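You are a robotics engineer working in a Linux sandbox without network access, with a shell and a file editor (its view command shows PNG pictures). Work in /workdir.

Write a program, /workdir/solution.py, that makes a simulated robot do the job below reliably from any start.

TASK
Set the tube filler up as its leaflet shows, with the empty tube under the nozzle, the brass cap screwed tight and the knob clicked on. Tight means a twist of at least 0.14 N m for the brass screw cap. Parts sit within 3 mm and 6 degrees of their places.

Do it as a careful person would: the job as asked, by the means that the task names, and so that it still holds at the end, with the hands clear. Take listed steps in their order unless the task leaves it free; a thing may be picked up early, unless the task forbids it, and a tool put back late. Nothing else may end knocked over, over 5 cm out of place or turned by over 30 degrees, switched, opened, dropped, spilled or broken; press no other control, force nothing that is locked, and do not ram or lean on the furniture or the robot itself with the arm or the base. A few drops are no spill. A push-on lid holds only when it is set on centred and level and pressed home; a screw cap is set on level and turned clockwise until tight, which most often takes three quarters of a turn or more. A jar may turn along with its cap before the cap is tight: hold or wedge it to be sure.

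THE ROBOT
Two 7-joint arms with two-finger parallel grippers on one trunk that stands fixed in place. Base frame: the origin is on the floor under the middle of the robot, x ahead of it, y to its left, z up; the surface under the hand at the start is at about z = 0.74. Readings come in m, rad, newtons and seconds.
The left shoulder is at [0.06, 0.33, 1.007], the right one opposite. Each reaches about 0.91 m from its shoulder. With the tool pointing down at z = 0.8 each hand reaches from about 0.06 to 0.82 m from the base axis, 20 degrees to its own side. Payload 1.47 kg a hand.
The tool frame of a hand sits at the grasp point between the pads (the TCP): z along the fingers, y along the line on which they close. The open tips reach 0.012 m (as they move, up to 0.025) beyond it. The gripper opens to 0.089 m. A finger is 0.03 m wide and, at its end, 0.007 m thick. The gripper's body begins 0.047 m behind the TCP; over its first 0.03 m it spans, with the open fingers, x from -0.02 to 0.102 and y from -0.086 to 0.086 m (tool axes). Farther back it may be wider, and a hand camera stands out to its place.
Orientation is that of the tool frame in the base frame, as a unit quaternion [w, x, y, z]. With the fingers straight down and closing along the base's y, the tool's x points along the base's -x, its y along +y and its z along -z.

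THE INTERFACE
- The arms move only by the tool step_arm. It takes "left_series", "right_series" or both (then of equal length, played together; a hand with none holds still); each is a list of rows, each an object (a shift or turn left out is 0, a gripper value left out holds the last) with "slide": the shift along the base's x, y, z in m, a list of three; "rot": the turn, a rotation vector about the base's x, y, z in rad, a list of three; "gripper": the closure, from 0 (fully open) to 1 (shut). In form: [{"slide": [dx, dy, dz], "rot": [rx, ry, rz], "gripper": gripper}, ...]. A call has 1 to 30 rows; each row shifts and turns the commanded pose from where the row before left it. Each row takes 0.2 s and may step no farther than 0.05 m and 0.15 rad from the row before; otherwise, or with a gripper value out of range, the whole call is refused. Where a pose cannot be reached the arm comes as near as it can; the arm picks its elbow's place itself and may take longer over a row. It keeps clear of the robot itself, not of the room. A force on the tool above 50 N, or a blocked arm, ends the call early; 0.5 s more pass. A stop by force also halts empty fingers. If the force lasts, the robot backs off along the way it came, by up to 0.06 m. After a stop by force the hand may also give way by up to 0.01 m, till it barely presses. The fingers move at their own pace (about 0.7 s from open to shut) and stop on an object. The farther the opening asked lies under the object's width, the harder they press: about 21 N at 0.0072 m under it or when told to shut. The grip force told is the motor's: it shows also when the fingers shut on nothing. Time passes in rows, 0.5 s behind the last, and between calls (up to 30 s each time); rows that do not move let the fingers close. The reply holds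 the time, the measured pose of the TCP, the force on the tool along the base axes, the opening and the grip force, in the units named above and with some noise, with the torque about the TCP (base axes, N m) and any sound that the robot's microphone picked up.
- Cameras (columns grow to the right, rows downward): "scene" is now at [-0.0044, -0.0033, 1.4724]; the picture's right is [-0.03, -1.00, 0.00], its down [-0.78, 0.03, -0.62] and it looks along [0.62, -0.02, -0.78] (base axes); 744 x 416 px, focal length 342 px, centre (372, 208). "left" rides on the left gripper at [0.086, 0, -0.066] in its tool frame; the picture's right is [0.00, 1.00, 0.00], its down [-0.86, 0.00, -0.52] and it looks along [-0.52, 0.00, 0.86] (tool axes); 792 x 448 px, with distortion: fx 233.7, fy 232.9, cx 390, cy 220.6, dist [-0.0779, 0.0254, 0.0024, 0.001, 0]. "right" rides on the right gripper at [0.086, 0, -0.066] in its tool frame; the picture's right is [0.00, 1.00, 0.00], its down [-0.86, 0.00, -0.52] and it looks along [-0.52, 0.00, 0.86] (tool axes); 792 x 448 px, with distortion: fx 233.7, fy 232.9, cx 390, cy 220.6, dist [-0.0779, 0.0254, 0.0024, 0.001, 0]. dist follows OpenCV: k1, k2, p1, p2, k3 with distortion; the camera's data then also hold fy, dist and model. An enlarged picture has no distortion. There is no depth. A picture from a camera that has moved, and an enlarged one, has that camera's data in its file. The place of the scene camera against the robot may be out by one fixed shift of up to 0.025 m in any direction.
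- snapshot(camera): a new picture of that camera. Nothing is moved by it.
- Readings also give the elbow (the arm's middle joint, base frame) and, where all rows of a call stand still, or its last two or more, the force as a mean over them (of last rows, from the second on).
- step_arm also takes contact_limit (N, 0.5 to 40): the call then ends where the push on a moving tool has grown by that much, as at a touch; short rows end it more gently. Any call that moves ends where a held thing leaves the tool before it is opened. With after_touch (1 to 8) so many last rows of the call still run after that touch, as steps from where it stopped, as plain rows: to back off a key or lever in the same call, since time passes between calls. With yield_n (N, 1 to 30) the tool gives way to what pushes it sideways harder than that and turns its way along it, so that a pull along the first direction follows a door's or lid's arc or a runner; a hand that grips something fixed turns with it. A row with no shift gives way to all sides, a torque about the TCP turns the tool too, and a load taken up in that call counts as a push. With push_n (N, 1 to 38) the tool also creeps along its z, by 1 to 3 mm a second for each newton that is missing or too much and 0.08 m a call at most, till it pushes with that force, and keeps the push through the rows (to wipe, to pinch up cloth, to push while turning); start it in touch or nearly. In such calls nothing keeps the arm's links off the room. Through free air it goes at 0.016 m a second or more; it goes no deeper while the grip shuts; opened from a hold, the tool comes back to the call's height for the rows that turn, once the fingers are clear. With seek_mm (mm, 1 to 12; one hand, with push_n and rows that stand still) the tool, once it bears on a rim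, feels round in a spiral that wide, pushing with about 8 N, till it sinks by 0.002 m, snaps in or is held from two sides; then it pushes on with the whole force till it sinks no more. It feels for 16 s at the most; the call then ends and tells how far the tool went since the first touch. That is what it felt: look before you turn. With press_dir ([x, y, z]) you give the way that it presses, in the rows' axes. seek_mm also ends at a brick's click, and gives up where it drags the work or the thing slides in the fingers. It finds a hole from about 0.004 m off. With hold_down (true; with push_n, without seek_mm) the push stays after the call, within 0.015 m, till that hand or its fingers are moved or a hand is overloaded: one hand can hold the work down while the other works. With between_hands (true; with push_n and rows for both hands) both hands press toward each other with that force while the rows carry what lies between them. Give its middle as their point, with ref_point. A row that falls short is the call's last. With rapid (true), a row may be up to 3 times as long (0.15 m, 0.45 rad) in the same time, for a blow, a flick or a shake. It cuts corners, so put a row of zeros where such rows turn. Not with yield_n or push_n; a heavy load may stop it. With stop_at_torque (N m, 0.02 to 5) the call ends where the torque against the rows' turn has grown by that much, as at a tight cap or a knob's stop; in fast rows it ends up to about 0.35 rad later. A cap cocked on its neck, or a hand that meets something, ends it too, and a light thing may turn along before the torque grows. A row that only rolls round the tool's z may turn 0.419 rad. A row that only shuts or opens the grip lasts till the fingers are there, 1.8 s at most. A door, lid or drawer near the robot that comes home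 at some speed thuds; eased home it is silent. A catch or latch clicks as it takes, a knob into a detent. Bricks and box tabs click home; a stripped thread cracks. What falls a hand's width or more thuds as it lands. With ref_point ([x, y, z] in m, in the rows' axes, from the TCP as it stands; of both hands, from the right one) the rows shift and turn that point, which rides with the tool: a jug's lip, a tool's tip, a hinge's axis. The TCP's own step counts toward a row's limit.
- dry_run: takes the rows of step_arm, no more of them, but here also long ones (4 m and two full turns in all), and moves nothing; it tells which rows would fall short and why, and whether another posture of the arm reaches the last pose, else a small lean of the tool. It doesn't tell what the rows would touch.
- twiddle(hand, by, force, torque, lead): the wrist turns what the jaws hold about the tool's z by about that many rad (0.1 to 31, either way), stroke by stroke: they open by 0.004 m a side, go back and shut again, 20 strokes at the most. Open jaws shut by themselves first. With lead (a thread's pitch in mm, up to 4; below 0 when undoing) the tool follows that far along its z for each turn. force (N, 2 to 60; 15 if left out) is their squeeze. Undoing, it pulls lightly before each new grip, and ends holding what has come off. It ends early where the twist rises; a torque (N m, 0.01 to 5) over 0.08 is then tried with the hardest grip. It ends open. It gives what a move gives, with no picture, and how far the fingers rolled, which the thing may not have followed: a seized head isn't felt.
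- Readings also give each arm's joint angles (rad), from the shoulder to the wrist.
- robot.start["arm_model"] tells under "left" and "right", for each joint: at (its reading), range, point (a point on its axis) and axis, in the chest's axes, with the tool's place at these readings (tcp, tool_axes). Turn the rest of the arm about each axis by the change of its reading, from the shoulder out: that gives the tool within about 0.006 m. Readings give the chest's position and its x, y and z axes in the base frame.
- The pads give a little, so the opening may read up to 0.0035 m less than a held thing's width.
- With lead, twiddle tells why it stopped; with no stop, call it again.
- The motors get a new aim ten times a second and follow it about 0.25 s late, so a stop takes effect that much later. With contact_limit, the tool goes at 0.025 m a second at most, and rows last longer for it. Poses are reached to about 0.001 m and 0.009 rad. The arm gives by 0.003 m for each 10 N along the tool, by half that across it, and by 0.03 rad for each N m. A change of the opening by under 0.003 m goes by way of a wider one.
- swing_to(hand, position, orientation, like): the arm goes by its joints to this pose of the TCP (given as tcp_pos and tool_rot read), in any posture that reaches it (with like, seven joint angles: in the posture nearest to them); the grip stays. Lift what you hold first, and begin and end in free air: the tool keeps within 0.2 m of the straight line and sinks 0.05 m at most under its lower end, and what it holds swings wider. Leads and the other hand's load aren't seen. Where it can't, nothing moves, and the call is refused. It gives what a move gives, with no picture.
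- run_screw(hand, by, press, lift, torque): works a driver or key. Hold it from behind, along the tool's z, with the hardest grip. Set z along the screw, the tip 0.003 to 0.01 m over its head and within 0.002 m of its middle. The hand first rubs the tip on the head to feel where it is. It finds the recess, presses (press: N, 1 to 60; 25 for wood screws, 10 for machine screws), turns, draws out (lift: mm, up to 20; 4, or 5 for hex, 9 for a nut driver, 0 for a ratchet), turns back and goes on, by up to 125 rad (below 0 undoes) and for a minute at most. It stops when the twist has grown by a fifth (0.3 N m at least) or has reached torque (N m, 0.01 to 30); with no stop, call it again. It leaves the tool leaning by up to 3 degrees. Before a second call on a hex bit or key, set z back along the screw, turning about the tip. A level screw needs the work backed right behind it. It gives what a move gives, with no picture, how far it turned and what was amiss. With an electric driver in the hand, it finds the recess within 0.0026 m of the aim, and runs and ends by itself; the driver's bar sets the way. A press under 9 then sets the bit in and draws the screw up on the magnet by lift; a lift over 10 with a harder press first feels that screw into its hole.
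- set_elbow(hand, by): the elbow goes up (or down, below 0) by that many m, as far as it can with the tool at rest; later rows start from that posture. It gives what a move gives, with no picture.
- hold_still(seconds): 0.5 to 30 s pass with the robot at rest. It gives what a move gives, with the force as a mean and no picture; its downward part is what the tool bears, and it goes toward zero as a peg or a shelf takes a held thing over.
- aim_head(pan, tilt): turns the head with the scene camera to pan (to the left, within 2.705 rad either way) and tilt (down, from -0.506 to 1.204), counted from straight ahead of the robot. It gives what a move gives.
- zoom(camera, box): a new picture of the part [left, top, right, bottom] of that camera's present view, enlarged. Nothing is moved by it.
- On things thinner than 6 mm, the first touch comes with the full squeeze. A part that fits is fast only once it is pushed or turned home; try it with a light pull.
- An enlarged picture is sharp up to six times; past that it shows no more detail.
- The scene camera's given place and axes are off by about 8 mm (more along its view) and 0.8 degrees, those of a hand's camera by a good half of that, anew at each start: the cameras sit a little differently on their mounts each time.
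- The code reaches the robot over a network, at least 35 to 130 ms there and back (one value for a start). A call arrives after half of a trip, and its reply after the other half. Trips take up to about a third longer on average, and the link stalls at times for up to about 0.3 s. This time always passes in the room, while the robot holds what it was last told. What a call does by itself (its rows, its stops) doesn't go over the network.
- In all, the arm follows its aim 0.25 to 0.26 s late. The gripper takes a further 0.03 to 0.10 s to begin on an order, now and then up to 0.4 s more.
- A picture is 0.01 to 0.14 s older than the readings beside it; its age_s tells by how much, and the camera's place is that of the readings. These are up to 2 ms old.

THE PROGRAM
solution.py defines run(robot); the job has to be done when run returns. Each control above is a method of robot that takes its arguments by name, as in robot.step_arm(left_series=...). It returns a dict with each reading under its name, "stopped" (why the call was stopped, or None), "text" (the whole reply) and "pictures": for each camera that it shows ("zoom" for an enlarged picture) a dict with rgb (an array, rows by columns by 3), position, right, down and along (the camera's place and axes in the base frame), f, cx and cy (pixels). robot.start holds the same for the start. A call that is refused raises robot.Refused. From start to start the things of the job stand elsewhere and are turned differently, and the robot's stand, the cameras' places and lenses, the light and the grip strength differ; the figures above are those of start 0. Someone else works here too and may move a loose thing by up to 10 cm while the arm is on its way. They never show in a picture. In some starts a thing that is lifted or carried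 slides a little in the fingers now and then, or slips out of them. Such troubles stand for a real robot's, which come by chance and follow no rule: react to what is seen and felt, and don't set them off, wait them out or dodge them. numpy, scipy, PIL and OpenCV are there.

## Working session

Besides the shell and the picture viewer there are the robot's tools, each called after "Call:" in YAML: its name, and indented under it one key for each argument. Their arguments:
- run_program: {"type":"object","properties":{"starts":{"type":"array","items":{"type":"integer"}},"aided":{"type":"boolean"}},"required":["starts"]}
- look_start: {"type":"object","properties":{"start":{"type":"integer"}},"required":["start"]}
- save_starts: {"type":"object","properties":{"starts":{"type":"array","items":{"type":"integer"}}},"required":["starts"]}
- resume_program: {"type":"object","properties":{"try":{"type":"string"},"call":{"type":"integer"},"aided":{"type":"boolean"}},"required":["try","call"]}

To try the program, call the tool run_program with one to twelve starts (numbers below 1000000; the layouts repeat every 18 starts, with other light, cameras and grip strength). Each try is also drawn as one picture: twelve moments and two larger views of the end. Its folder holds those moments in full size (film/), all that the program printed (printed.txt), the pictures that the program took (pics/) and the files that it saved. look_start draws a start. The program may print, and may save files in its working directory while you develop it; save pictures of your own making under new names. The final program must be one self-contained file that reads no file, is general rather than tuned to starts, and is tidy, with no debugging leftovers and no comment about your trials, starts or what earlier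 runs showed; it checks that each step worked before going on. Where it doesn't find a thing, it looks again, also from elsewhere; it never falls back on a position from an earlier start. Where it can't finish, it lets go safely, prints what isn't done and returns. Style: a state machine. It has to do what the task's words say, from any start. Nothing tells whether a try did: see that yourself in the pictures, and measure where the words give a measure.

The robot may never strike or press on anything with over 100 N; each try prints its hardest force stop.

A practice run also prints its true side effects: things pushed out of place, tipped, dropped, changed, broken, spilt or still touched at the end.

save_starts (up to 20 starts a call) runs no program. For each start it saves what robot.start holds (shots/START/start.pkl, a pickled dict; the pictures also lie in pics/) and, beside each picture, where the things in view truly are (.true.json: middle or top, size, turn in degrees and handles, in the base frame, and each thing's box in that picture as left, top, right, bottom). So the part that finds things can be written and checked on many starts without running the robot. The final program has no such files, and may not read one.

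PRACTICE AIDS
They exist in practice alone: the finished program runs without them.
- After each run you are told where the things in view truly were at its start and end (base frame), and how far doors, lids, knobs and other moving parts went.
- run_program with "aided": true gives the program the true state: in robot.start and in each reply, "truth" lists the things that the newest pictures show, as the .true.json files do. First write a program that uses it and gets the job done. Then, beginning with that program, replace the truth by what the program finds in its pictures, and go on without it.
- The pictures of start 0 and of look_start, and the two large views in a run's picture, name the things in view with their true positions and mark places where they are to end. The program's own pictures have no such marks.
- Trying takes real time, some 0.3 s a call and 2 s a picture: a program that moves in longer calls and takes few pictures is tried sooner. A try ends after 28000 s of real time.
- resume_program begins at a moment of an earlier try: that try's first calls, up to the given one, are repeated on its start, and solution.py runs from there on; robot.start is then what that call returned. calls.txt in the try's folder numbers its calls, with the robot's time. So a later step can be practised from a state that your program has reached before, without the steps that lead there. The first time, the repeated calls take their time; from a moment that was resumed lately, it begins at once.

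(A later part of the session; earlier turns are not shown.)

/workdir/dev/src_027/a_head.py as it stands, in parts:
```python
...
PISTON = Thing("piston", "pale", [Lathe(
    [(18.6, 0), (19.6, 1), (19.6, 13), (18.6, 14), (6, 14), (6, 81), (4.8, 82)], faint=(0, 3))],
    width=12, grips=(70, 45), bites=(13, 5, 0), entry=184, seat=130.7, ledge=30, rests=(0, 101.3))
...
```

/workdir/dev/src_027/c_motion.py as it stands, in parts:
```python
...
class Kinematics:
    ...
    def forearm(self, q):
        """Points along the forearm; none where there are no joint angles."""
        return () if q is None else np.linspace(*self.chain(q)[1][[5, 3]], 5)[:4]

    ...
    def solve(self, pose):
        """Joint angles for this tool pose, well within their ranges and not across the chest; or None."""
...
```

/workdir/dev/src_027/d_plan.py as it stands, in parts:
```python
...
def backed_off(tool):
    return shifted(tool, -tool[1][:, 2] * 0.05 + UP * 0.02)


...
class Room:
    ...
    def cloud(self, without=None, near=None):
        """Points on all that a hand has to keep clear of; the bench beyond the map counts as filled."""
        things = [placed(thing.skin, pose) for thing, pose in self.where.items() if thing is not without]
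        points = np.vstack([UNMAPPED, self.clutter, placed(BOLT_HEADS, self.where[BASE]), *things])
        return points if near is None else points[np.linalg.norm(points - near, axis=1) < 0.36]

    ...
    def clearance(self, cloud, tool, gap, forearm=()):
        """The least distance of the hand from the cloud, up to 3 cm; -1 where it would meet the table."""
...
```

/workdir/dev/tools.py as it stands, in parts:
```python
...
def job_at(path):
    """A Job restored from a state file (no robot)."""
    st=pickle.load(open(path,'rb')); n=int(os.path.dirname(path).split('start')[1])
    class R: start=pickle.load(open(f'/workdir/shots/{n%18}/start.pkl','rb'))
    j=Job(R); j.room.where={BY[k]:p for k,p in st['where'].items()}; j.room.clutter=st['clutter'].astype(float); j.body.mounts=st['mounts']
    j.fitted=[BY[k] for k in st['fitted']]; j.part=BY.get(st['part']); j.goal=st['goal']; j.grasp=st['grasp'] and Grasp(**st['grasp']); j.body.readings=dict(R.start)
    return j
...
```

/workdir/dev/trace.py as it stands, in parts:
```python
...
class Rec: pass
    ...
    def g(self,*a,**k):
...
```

```bash
cd /workdir; grep -v '^      #' runs/027_start41/log.txt | sed -n '/DROP palm knob/,$p' | cut -c1-220 | grep -v -E '== (choose|survey|recover|look_for|study|plan_grasp|carry)' | head -30; echo ======; sed -n '/DROP piston/,$p' runs/027_start42/log.txt | cut -c1-220 | grep -v -E '== (choose|survey|recover|look_for|study|plan_grasp|carry)' | sed -n '/put_aside/,$p' | head -50
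```

```text
   DROP palm knob [441.26  57.53 798.96] tilt 54.3 az 109
   changes [array([446.,  56.,   0.]), array([ 736., -584.,    0.])]
   matches v099 [('[461.62  61.05 764.  ] tilt 180.0 az 180', 0.81), ('[461.67  61.08 764.  ] tilt 180.0 az 180', 0.81), ('[451.39  60.29 740.  ] tilt 0.0 az 0', 0.72), ('[451.31  60.16 740.  ] tilt 0.0 az 0', 0.72)]
   recognise ['v100', 'v101'] [0.5, 0.81] [462.08  61.3  764.  ] tilt 180.0 az 180 believed [461.62  61.05 764.  ] tilt 180.0 az 180
== make_room palm knob #629 t=1451.6 cpu=271
   push ('right', array([479.08,  90.75, 780.1 ]), array([448.08,  37.05, 780.1 ]), array([-25. , -43.3,   0. ]), array([ 0.,  0., -1.]), np.float64(23.1))
== push_free palm knob #629 t=1451.6 cpu=294
   recognise ['v102', 'v103'] [0.79, 0.78] [440.39  22.52 764.  ] tilt 180.0 az 180 believed [437.66  19.   764.  ] tilt 180.0 az 180
== take palm knob #654 t=1546.9 cpu=303
   reached palm knob right kind ('right', np.float64(-3.14), np.float64(0.0165), np.float64(0.0045000000000000005), 0, 0) lean 0.00 yaw -0.79 merit 12.8 [440.58  22.32 764.3 ] tilt 180.0 az 180 0.6 held [ 0.   -0.    3.3
== put_aside palm knob #669 t=1588.0 cpu=303
   sight v105 0.67 held [0.11 0.18 3.89] slid [0.02 0.11 0.  ] pose [319.63 -29.5  793.81] tilt 179.8 az 165 stack [0. 0. 0.]
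   recognise ['v106', 'v107'] [0.83, 0.59] [319.85 -28.19 764.  ] tilt 180.0 az 180 believed [320.53 -29.   764.21] tilt 179.8 az 165
== take palm knob #688 t=1622.0 cpu=310
   reached palm knob right kind ('right', np.float64(-3.14), np.float64(0.0165), np.float64(0.0045000000000000005), 0, 0) lean 0.00 yaw 2.62 merit 18.0 [319.84 -28.41 764.23] tilt 180.0 az 180 0.66 held [0.   0.   3.33]
== put_aside palm knob #699 t=1649.3 cpu=310
   sight v109 0.72 held [ 0.42 -0.1   3.08] slid [-0.18 -0.    0.  ] pose [ 559.7  -181.27  794.02] tilt 179.7 az -150 stack [0. 0. 0.]
   recognise ['v110', 'v111'] [0.7, 0.8] [ 560.09 -181.2   764.  ] tilt 180.0 az 180 believed [ 560.1  -180.77  764.42] tilt 179.7 az -150
== take palm knob #718 t=1681.8 cpu=317
   reached palm knob right kind ('right', np.float64(-3.14), np.float64(0.0165), np.float64(0.0045000000000000005), 0, 0) lean 0.00 yaw 2.09 merit 18.8 [ 560.13 -180.58  764.36] tilt 180.0 az 180 0.66 held [0.   0.   3.3
== put_aside palm knob #729 t=1707.0 cpu=317
   sight v113 0.66 held [0.36 0.2  3.44] slid [-0.03  0.12  0.  ] pose [ 348.8  -270.49  793.46] tilt 179.7 az 135 stack [0. 0. 0.]
   recognise ['v114', 'v115'] [0.69, 0.77] [ 349.5  -270.16  764.  ] tilt 180.0 az 180 believed [ 349.4  -269.25  764.15] tilt 179.7 az 135
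== take palm knob #746 t=1734.0 cpu=322
   reached palm knob right kind ('right', np.float64(-3.14), np.float64(0.0165), np.float64(0.0045000000000000005), 0, 0) lean 0.00 yaw -1.57 merit 17.6 [ 349.73 -269.98  764.53] tilt 180.0 az 180 0.61 held [ 0.   -0.   
== put_aside palm knob #757 t=1753.9 cpu=322
   sight v117 0.67 held [-0.1   0.13  3.38] slid [-0.31  0.13 -0.  ] pose [321.36  29.4  794.92] tilt 179.7 az -150 stack [0. 0. 0.]
   recognise ['v118', 'v119'] [0.82, 0.68] [320.52  29.45 764.  ] tilt 180.0 az 180 believed [320.66  29.3  764.42] tilt 179.7 az -150
== take palm knob #778 t=1799.0 cpu=329
   reached palm knob left kind ('left', np.float64(-3.14), np.float64(0.0165), np.float64(0.0045000000000000005), 0, 0) lean 0.00 yaw -2.62 merit 18.0 [320.19  29.61 764.23] tilt 180.0 az 180 0.64 held [ 0.   -0.    3.33
======
== put_aside piston #506 t=1381.8 cpu=609
      #507 1385.0 step_arm l n8  [ 501.9 -118.6  979.6] F [0.6, -0.3, -0.1] gap 0.0115 21.6 q [ 0.6  1.2 -0.4  1.4 -1.3] 
      #508 1389.8 step_arm l n21  [501.6 327.6 799.1] F [0.3, -0.3, -0.2] gap 0.0115 21.6 q [ 0.3  2.3 -0.1  0.6 -1.2] 
      #509 1390.7 step_arm l n1  [500.8 326.  801.8] F [-0.8, -0.9, -1.2] gap 0.0115 21.7 q [ 0.3  2.3 -0.1  0.6 -1.2] 
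   sight v082 0.82 held [36.6   0.32 10.91] slid [ 0.34  0.63 -0.2 ] pose [509.93 290.22 791.49] tilt 101.3 az 105 stack [0. 0. 0.]
      #512 1394.8 step_arm l n12 {'contact_limit': 3} [501.4 326.  772.8] F [0.5, -0.2, 0.6] gap 0.0115 21.8 q [ 0.3  2.4 -0.2  0.5 -1.2] ['stopped in row 10 (left hand): the force on the tool changed by as much as was a
      #513 1395.8 step_arm l n1  [501.2 326.  772.8] F [-1.1, 0.7, 0.3] gap 0.0232 0.0 q [ 0.3  2.4 -0.2  0.5 -1.2] 
      #514 1398.2 step_arm l n9  [501.3 325.2 842.5] F [0.4, 0.1, -0.1] gap 0.0232 0.1 q [ 0.3  2.3 -0.1  0.7 -1.3] 
      #515 1399.3 step_arm l n2  [501.9 325.9 873.8] F [-0.6, -0.6, -0.4] gap 0.0232 0.1 q [ 0.3  2.3 -0.   0.8 -1.3] 
      #516 1406.0 step_arm l n30  [489.8 329.1 877.6] F [0.2, 0.1, -0.2] gap 0.0232 0.1 q [0.3 2.3 0.  0.8 1.8] 
      #517 1407.8 step_arm l n6  [487.5 329.6 876.4] F [0.5, -0.3, 0.9] gap 0.0232 0.1 q [0.3 2.3 0.  0.8 2.3] 
      #518 1409.2 step_arm l n1  [487.4 329.6 876.8] F [-0.3, 0.6, 0.0] gap 0.0885 0.0 q [0.3 2.3 0.  0.8 2.4] 
      #521 1417.1 step_arm l n30  [501.6 295.1 877. ] F [0.5, 0.0, 0.4] gap 0.0885 0.0 q [ 0.3  2.3 -0.   0.8 -0.7] 
      #522 1419.3 step_arm l n8  [504.9 287.4 877.4] F [-0.2, -0.7, 0.4] gap 0.0885 0.0 q [ 0.3  2.3 -0.   0.8 -1.5] 
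      #523 1420.1 step_arm l n1  [504.1 285.4 875.2] F [0.4, -0.3, 0.3] gap 0.0885 0.1 q [ 0.3  2.3 -0.   0.8 -1.4] 
   recognise ['v083', 'v084'] [0.66, 0.73] [510.79 291.11 761.77] tilt 101.3 az 105 believed [510.57 290.59 761.8 ] tilt 101.5 az 105
== take piston #525 t=1421.2 cpu=611
      #526 1423.8 step_arm l n1  [504.1 285.4 875.3] F [-0.2, -0.3, 0.1] gap 0.0302 0.0 q [ 0.3  2.3 -0.   0.8 -1.4] 
!! TROUBLE the aim is out of the left hand's reach
      #527 1426.2 step_arm l n9  [504.1 284.3 946. ] F [0.0, 0.5, 0.2] gap 0.0302 0.1 q [ 0.3  2.2  0.   1.  -1.5] 
      #528 1427.8 step_arm l n5  [ 504.3  286.1 1019.9] F [0.5, 0.1, -0.1] gap 0.0302 0.2 q [ 0.3  2.   0.   1.2 -1.5] 
      #529 1431.7 step_arm l n16  [ 280.1  518.  1019.3] F [-0.5, 0.0, -0.8] gap 0.0302 0.1 q [-0.1  2.5 -0.1  1.3 -2.2] 
      #530 1432.5 step_arm l n1  [ 280.3  520.4 1019.6] F [0.2, 0.2, 0.0] gap 0.0302 0.0 q [-0.1  2.5 -0.1  1.3 -2.2] 
      #532 1439.5 step_arm l n30  [ 455.2  386.9 1025. ] F [0.7, 0.4, 0.1] gap 0.0302 0.1 q [0.8 2.1 0.3 1.3 1.2] 
      #533 1441.7 step_arm l n8  [ 485.6  331.2 1019. ] F [-0.8, 0.1, 0.2] gap 0.0302 0.0 q [1.1 2.1 0.4 1.3 2. ] 
      #534 1443.7 step_arm l n7  [487.7 330.8 876.2] F [0.1, -0.4, 0.3] gap 0.0302 0.0 q [1.5 2.3 0.4 0.9 2.1] 
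      #535 1445.1 step_arm l n1  [487.7 331.  876.2] F [-0.4, 0.5, -0.5] gap 0.0889 0.0 q [1.5 2.3 0.4 0.9 2.1] 
      #538 1453.0 step_arm l n30  [506.6 287.8 905. ] F [0.5, 0.4, 0.2] gap 0.0889 0.2 q [ 0.9  2.3  0.1  0.8 -0.7] 
      #539 1455.4 step_arm l n9  [505.5 285.2 875.9] F [0.3, -0.1, 0.2] gap 0.0889 0.0 q [ 1.   2.3 -0.1  0.8 -1.4] 
   recognise ['v086', 'v087'] [0.72, 0.75] [510.82 291.15 761.77] tilt 101.3 az 105 believed [510.79 291.11 761.77] tilt 101.3 az 105
== take piston #541 t=1456.5 cpu=613
      #542 1459.4 step_arm l n1  [505.5 285.5 875.9] F [-0.6, 0.0, 0.8] gap 0.0298 0.1 q [ 1.   2.3 -0.1  0.8 -1.4] 
!! TROUBLE the aim is out of the left hand's reach
      #543 1461.8 step_arm l n9  [505.2 285.2 946.5] F [0.0, 0.8, -0.4] gap 0.0298 0.0 q [ 0.9  2.2  0.1  1.  -1.5] 
      #544 1463.5 step_arm l n5  [ 504.9  285.4 1019.5] F [0.2, -0.1, -0.1] gap 0.0298 0.0 q [ 0.9  2.   0.1  1.2 -1.6] 
      #545 1467.3 step_arm l n16  [ 279.4  519.6 1019. ] F [-0.2, 1.2, 0.0] gap 0.0298 0.0 q [ 0.2  2.5  0.1  1.3 -2.4] 
      #546 1468.5 swing_to l n0  [ 280.1  519.7 1020.5] F [-0.6, 0.4, 0.5] gap 0.0298 0.1 q [-0.   2.5 -0.   1.3 -2.3] 
      #548 1475.5 step_arm l n30  [ 455.1  387.8 1023.9] F [0.8, -0.4, -0.6] gap 0.0298 0.1 q [0.9 2.1 0.4 1.3 1.1] 
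      #549 1477.7 step_arm l n8  [ 486.3  330.2 1020.3] F [-0.5, 0.4, 0.3] gap 0.0298 0.0 q [1.2 2.  0.6 1.4 1.9] 
      #550 1479.7 step_arm l n7  [488.7 330.  875.6] F [-1.5, 0.3, 0.7] gap 0.0298 0.0 q [1.5 2.3 0.7 1.  1.8] 
      #551 1480.9 step_arm l n1  [488.6 330.1 875.6] F [0.3, -0.6, -0.4] gap 0.0888 0.2 q [1.5 2.3 0.7 1.  1.8] 
      #554 1488.9 step_arm l n30  [507.8 287.4 933.9] F [-0.7, 0.0, -0.5] gap 0.0888 0.1 q [ 0.9  2.3  0.3  0.9 -0.8] 
      #555 1491.5 step_arm l n10  [504.4 287.2 875.2] F [0.1, -0.2, 0.1] gap 0.0888 0.1 q [ 0.8  2.3 -0.1  0.8 -1.4] 
   recognise ['v089', 'v090'] [0.75, 0.74] [511.05 290.92 761.77] tilt 101.3 az 105 believed [510.82 291.15 761.77] tilt 101.3 az 105
== take piston #557 t=1492.6 cpu=615
      #558 1495.1 step_arm l n1  [504.3 287.2 875.2] F [0.1, 0.5, 0.2] gap 0.0297 0.0 q [ 0.8  2.3 -0.1  0.8 -1.4] 
!! TROUBLE the aim is out of the left hand's reach
      #559 1497.5 step_arm l n9  [503.7 287.3 945.9] F [0.3, 1.1, 1.1] gap 0.0297 0.1 q [ 0.8  2.2  0.1  1.  -1.5] 
      #560 1499.1 step_arm l n5  [ 503.2  287.2 1018.3] F [0.0, 0.2, 0.4] gap 0.0297 0.1 q [ 0.8  2.   0.1  1.2 -1.6] 
      #561 1502.9 step_arm l n16  [ 282.3  519.9 1021.3] F [0.3, -0.2, 0.7] gap 0.0297 0.0 q [ 0.2  2.4  0.1  1.3 -2.4] 
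```

```bash
cd /workdir && sed -n '/DROP piston/,$p' runs/027_start46/log.txt | cut -c1-230 | grep -v -E '== (choose|survey|recover|look_for|study|plan_grasp|carry)' | grep -B14 -A3 -m2 'TROUBLE the right hand' | tail -42; export PYTHONPATH=$PYTHONPATH:/workdir; cat > /tmp/a2.py <<'EOF'
from dev.tools import *
j=job_at('runs/027_start42/state_0525_take.pkl'); g=j.grasp; r=j.room; arm=j.body.arms[g.hand]
o=backed_off(g.tool); print(g.kind,g.merit,o[0],o[1][:,2],arm.solve(g.tool),arm.solve(o))
for t in (g.tool,o):
    q=arm.solve(t); print(r.clearance(r.cloud(),t,g.opening),r.clearance(r.cloud(),t,g.opening,arm.forearm(q)),r.clearance(r.cloud(PISTON,r.where[PISTON][0]),t,g.opening,arm.forearm(q)),arm.forearm(q))
EOF
python3 /tmp/a2.py
```

```text
      #856 2335.3 step_arm l n1  [443.3 325.8 876.4] F [0.3, 0.7, -0.1] gap 0.0888 0.0 q [-0.2  2.5 -0.   0.8 -2.3] 
      #859 2343.1 step_arm l n30  [458.  363.9 876.4] F [0.2, 0.2, -1.3] gap 0.0888 0.2 q [-0.   2.4  0.   0.8  0.7] 
      #860 2345.3 step_arm l n8  [460.1 372.8 876.1] F [0.6, 0.0, -0.6] gap 0.0888 0.0 q [0.  2.4 0.  0.8 1.5] 
      #861 2346.1 step_arm l n1  [461.7 370.6 876. ] F [0.5, 0.4, -0.2] gap 0.0888 0.0 q [0.  2.4 0.  0.8 1.5] 
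   recognise ['v133', 'v134'] [0.68, 0.87] [450.45 363.98 761.77] tilt 101.3 az -60 believed [450.22 364.1  761.73] tilt 101.4 az -60
== take piston #863 t=2347.2 cpu=962
      #864 2350.0 step_arm r n1  [ 279.5 -519.8 1019.6] F [0.2, 0.2, -0.3] gap 0.0297 0.0 q [ 0.   2.5  0.   1.3 -2.3] 
      #865 2352.0 step_arm l n7  [ 463.8  371.2 1020.7] F [0.5, -0.5, -0.6] gap 0.0888 0.0 q [0.  2.1 0.  1.2 1.5] 
      #866 2358.6 step_arm l n30  [ 280.6  520.4 1017.6] F [0.5, 0.2, -0.1] gap 0.0888 0.0 q [-0.7  2.4 -0.5  1.5 -1.7] 
      #867 2359.4 step_arm l n1  [ 279.7  520.7 1019. ] F [0.2, 0.7, -0.3] gap 0.0888 0.1 q [-0.7  2.4 -0.5  1.5 -1.8] 
      #868 2361.2 swing_to l n0  [ 280.2  519.8 1019.6] F [-0.1, 0.3, -0.6] gap 0.0888 0.1 q [-0.   2.5 -0.   1.3 -2.3] 
      #869 2368.0 step_arm r n30  [ 609.9   38.  1055.2] F [-0.1, -0.4, 0.4] gap 0.0297 0.1 q [ 0.5  1.3  0.6  1.2 -1.7] 
      #870 2370.6 step_arm r n9  [ 515.7  251.  1021.8] F [-0.6, -0.2, -0.8] gap 0.0297 0.1 q [ 0.6  0.9  0.6  1.2 -1.6] 
      #871 2372.9 step_arm r n9  [514.9 252.8 845.7] F [0.4, -0.8, 0.0] gap 0.0297 0.1 q [ 0.6  1.   0.6  1.  -1.8] ['the right forearm leant on something, up to 17 N', 'stops so far: 1', 'stopped in row 9 (right hand): the arm wa
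!! TROUBLE the right hand was stopped in row 9 (right hand): the arm was blocked; the commanded pose is now the measured one
      #872 2375.3 step_arm r n9  [537.4 214.2 890.4] F [0.2, -0.1, 0.0] gap 0.0297 0.1 q [ 0.6  1.1  0.6  1.1 -1.8] ['stops so far: 1']
      #873 2377.3 step_arm r n7  [ 536.5  215.3 1019.9] F [-0.1, -0.6, 0.1] gap 0.0297 0.0 q [ 0.7  1.   0.5  1.2 -1.6] ['stops so far: 1']
      #874 2383.9 step_arm r n30  [ 369.  -485.2 1038. ] F [-0.8, 0.1, 0.5] gap 0.0297 0.1 q [ 0.   2.3  0.1  1.3 -2.2] ['stops so far: 1']
--
      #877 2389.0 step_arm l n12  [ 444.1  326.5 1019.5] F [0.3, -0.4, 0.5] gap 0.0888 0.0 q [ 0.3  2.2  0.1  1.2 -2.4] ['stops so far: 1']
      #878 2391.0 step_arm l n7  [442.8 327.9 875.6] F [-0.9, -0.4, -1.2] gap 0.0888 0.0 q [ 0.3  2.5  0.1  0.8 -2.4] ['stops so far: 1']
      #881 2398.8 step_arm l n30  [458.5 361.3 876.2] F [0.8, 0.9, 0.1] gap 0.0888 0.0 q [0.5 2.4 0.1 0.8 0.7] ['stops so far: 1']
      #882 2401.0 step_arm l n8  [461.  368.9 876.3] F [-0.5, 1.1, -0.4] gap 0.0888 0.0 q [0.5 2.4 0.1 0.8 1.4] ['stops so far: 1']
      #883 2401.8 step_arm l n1  [460.7 372.1 875.2] F [0.0, -0.3, 0.3] gap 0.0888 0.1 q [0.5 2.4 0.1 0.8 1.4] ['stops so far: 1']
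   recognise ['v136', 'v137'] [0.66, 0.85] [450.28 363.73 761.77] tilt 101.3 az -60 believed [450.45 363.98 761.77] tilt 101.3 az -60
== take piston #885 t=2402.9 cpu=964
      #886 2406.3 step_arm l n7  [ 461.8  372.2 1021. ] F [0.3, 0.4, 0.8] gap 0.0888 0.1 q [0.5 2.1 0.1 1.3 1.3] ['stops so far: 1']
      #887 2412.9 step_arm l n30  [ 286.2  517.2 1019.6] F [-0.4, -0.5, -0.6] gap 0.0888 0.1 q [-0.3  2.4 -0.2  1.4 -1.9] ['stops so far: 1']
      #888 2413.9 step_arm l n2  [ 279.2  519.5 1018.3] F [-0.5, -0.8, -0.1] gap 0.0888 0.0 q [-0.3  2.5 -0.2  1.4 -2. ] ['stops so far: 1']
      #889 2415.2 swing_to l n0  [ 280.2  519.7 1019.8] F [0.9, -0.1, -0.5] gap 0.0888 0.1 q [-0.   2.5 -0.   1.3 -2.3] ['stops so far: 1']
      #890 2421.8 step_arm r n30  [ 601.2   63.3 1053.2] F [0.5, 0.2, 0.3] gap 0.0297 0.1 q [ 0.5  1.2  0.6  1.2 -1.7] ['stops so far: 1']
      #891 2424.0 step_arm r n8  [ 514.6  251.6 1020.1] F [-0.6, 0.4, -0.7] gap 0.0297 0.1 q [ 0.6  0.9  0.6  1.2 -1.6] ['stops so far: 1']
      #892 2426.3 step_arm r n9  [515.3 252.7 843.3] F [-0.2, -0.2, -0.1] gap 0.0297 0.1 q [ 0.6  1.   0.6  1.  -1.8] ['the right forearm leant on something, up to 16 N', 'stops so far: 2', 'stopped in row 9 (right hand): the arm 
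!! TROUBLE the right hand was stopped in row 9 (right hand): the arm was blocked; the commanded pose is now the measured one
      #893 2428.8 step_arm r n9  [537.5 215.5 888.7] F [0.4, 0.8, -0.1] gap 0.0297 0.1 q [ 0.6  1.1  0.6  1.1 -1.8] ['the right forearm leant on something, up to 4 N', 'stops so far: 2']
      #894 2430.9 step_arm r n7  [ 535.9  215.3 1020.3] F [0.0, -0.1, -1.2] gap 0.0297 0.0 q [ 0.6  1.   0.6  1.2 -1.6] ['stops so far: 2']
      #895 2437.5 step_arm r n30  [ 369.1 -486.6 1038.1] F [-0.2, 0.6, -0.2] gap 0.0297 0.2 q [-0.   2.3  0.   1.3 -2.2] ['stops so far: 2']
('left', np.float64(-0.72), np.float64(0.07), np.float64(0.0), -0.008, 0) -19.33926395166646 [0.478 0.417 0.812] [ 0.22  -0.839 -0.498] [-0.538  0.549  0.     2.165  1.098  1.21  -2.702] [-0.644  0.46   0.     2.14   0.981  1.31  -2.626]
-0.017460471449459378 -0.017460471449459378 0.006723513555798866 [[0.412 0.54  0.95 ]
 [0.366 0.513 1.02 ]
 [0.321 0.486 1.09 ]
 [0.275 0.459 1.16 ]]
-0.01664336336612408 -0.01664336336612408 0.006723513555798866 [[0.396 0.582 0.993]
 [0.347 0.546 1.056]
 [0.299 0.509 1.119]
 [0.25  0.473 1.183]]
```

```bash
cd /workdir && wc -l src/*.py && cat build.sh && ls dev runs | head -120
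```

```text
   340 src/a_head.py
   314 src/b_vision.py
   250 src/c_motion.py
   460 src/d_plan.py
   796 src/e_job.py
  2160 total
#!/bin/bash
cd /workdir; cat src/[a-z]_*.py "$@" > solution.py; python3 -c "import ast;ast.parse(open('solution.py').read())"
dev:
base.py
cal0.npy
chain_test.py
drops.py
e1.py
e10.py
e2.py
e3.py
e4.py
e5.py
e6.py
e7.py
e8.py
e9.py
mounts.pkl
plan_test.py
rec_test.py
resume.txt
slot_test.py
src_014
src_016
src_019
src_024
src_026
src_027
src_old
stats.py
tools.py
trace.py
vis.py
way_test.py
way_test_lib.py

runs:
002_start0
003_start3
004_start0
005_start0
006_start0
007_start1
007_start10
007_start11
007_start13
007_start17
007_start2
007_start3
007_start4
007_start6
007_start8
008_start0
009_start0
010_start0
011_start0
012_start0
013_start0
013_start3
014_start1
014_start2
014_start4
014_start5
014_start6
014_start7
014_start8
014_start9
015_start12
015_start7
016_start10
016_start11
016_start13
016_start14
016_start15
016_start16
016_start17
016_start8
017_start13
018_start13
019_start13
019_start18
019_start19
019_start20
019_start21
019_start22
019_start23
019_start24
019_start25
019_start26
020_start27
020_start28
020_start29
020_start30
021_start27
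022_start27
023_start28
024_start28
025_start31
025_start32
025_start33
025_start34
026_start35
026_start36
026_start37
026_start38
026_start39
026_start40
027_start41
027_start42
027_start43
027_start44
027_start45
027_start46
```

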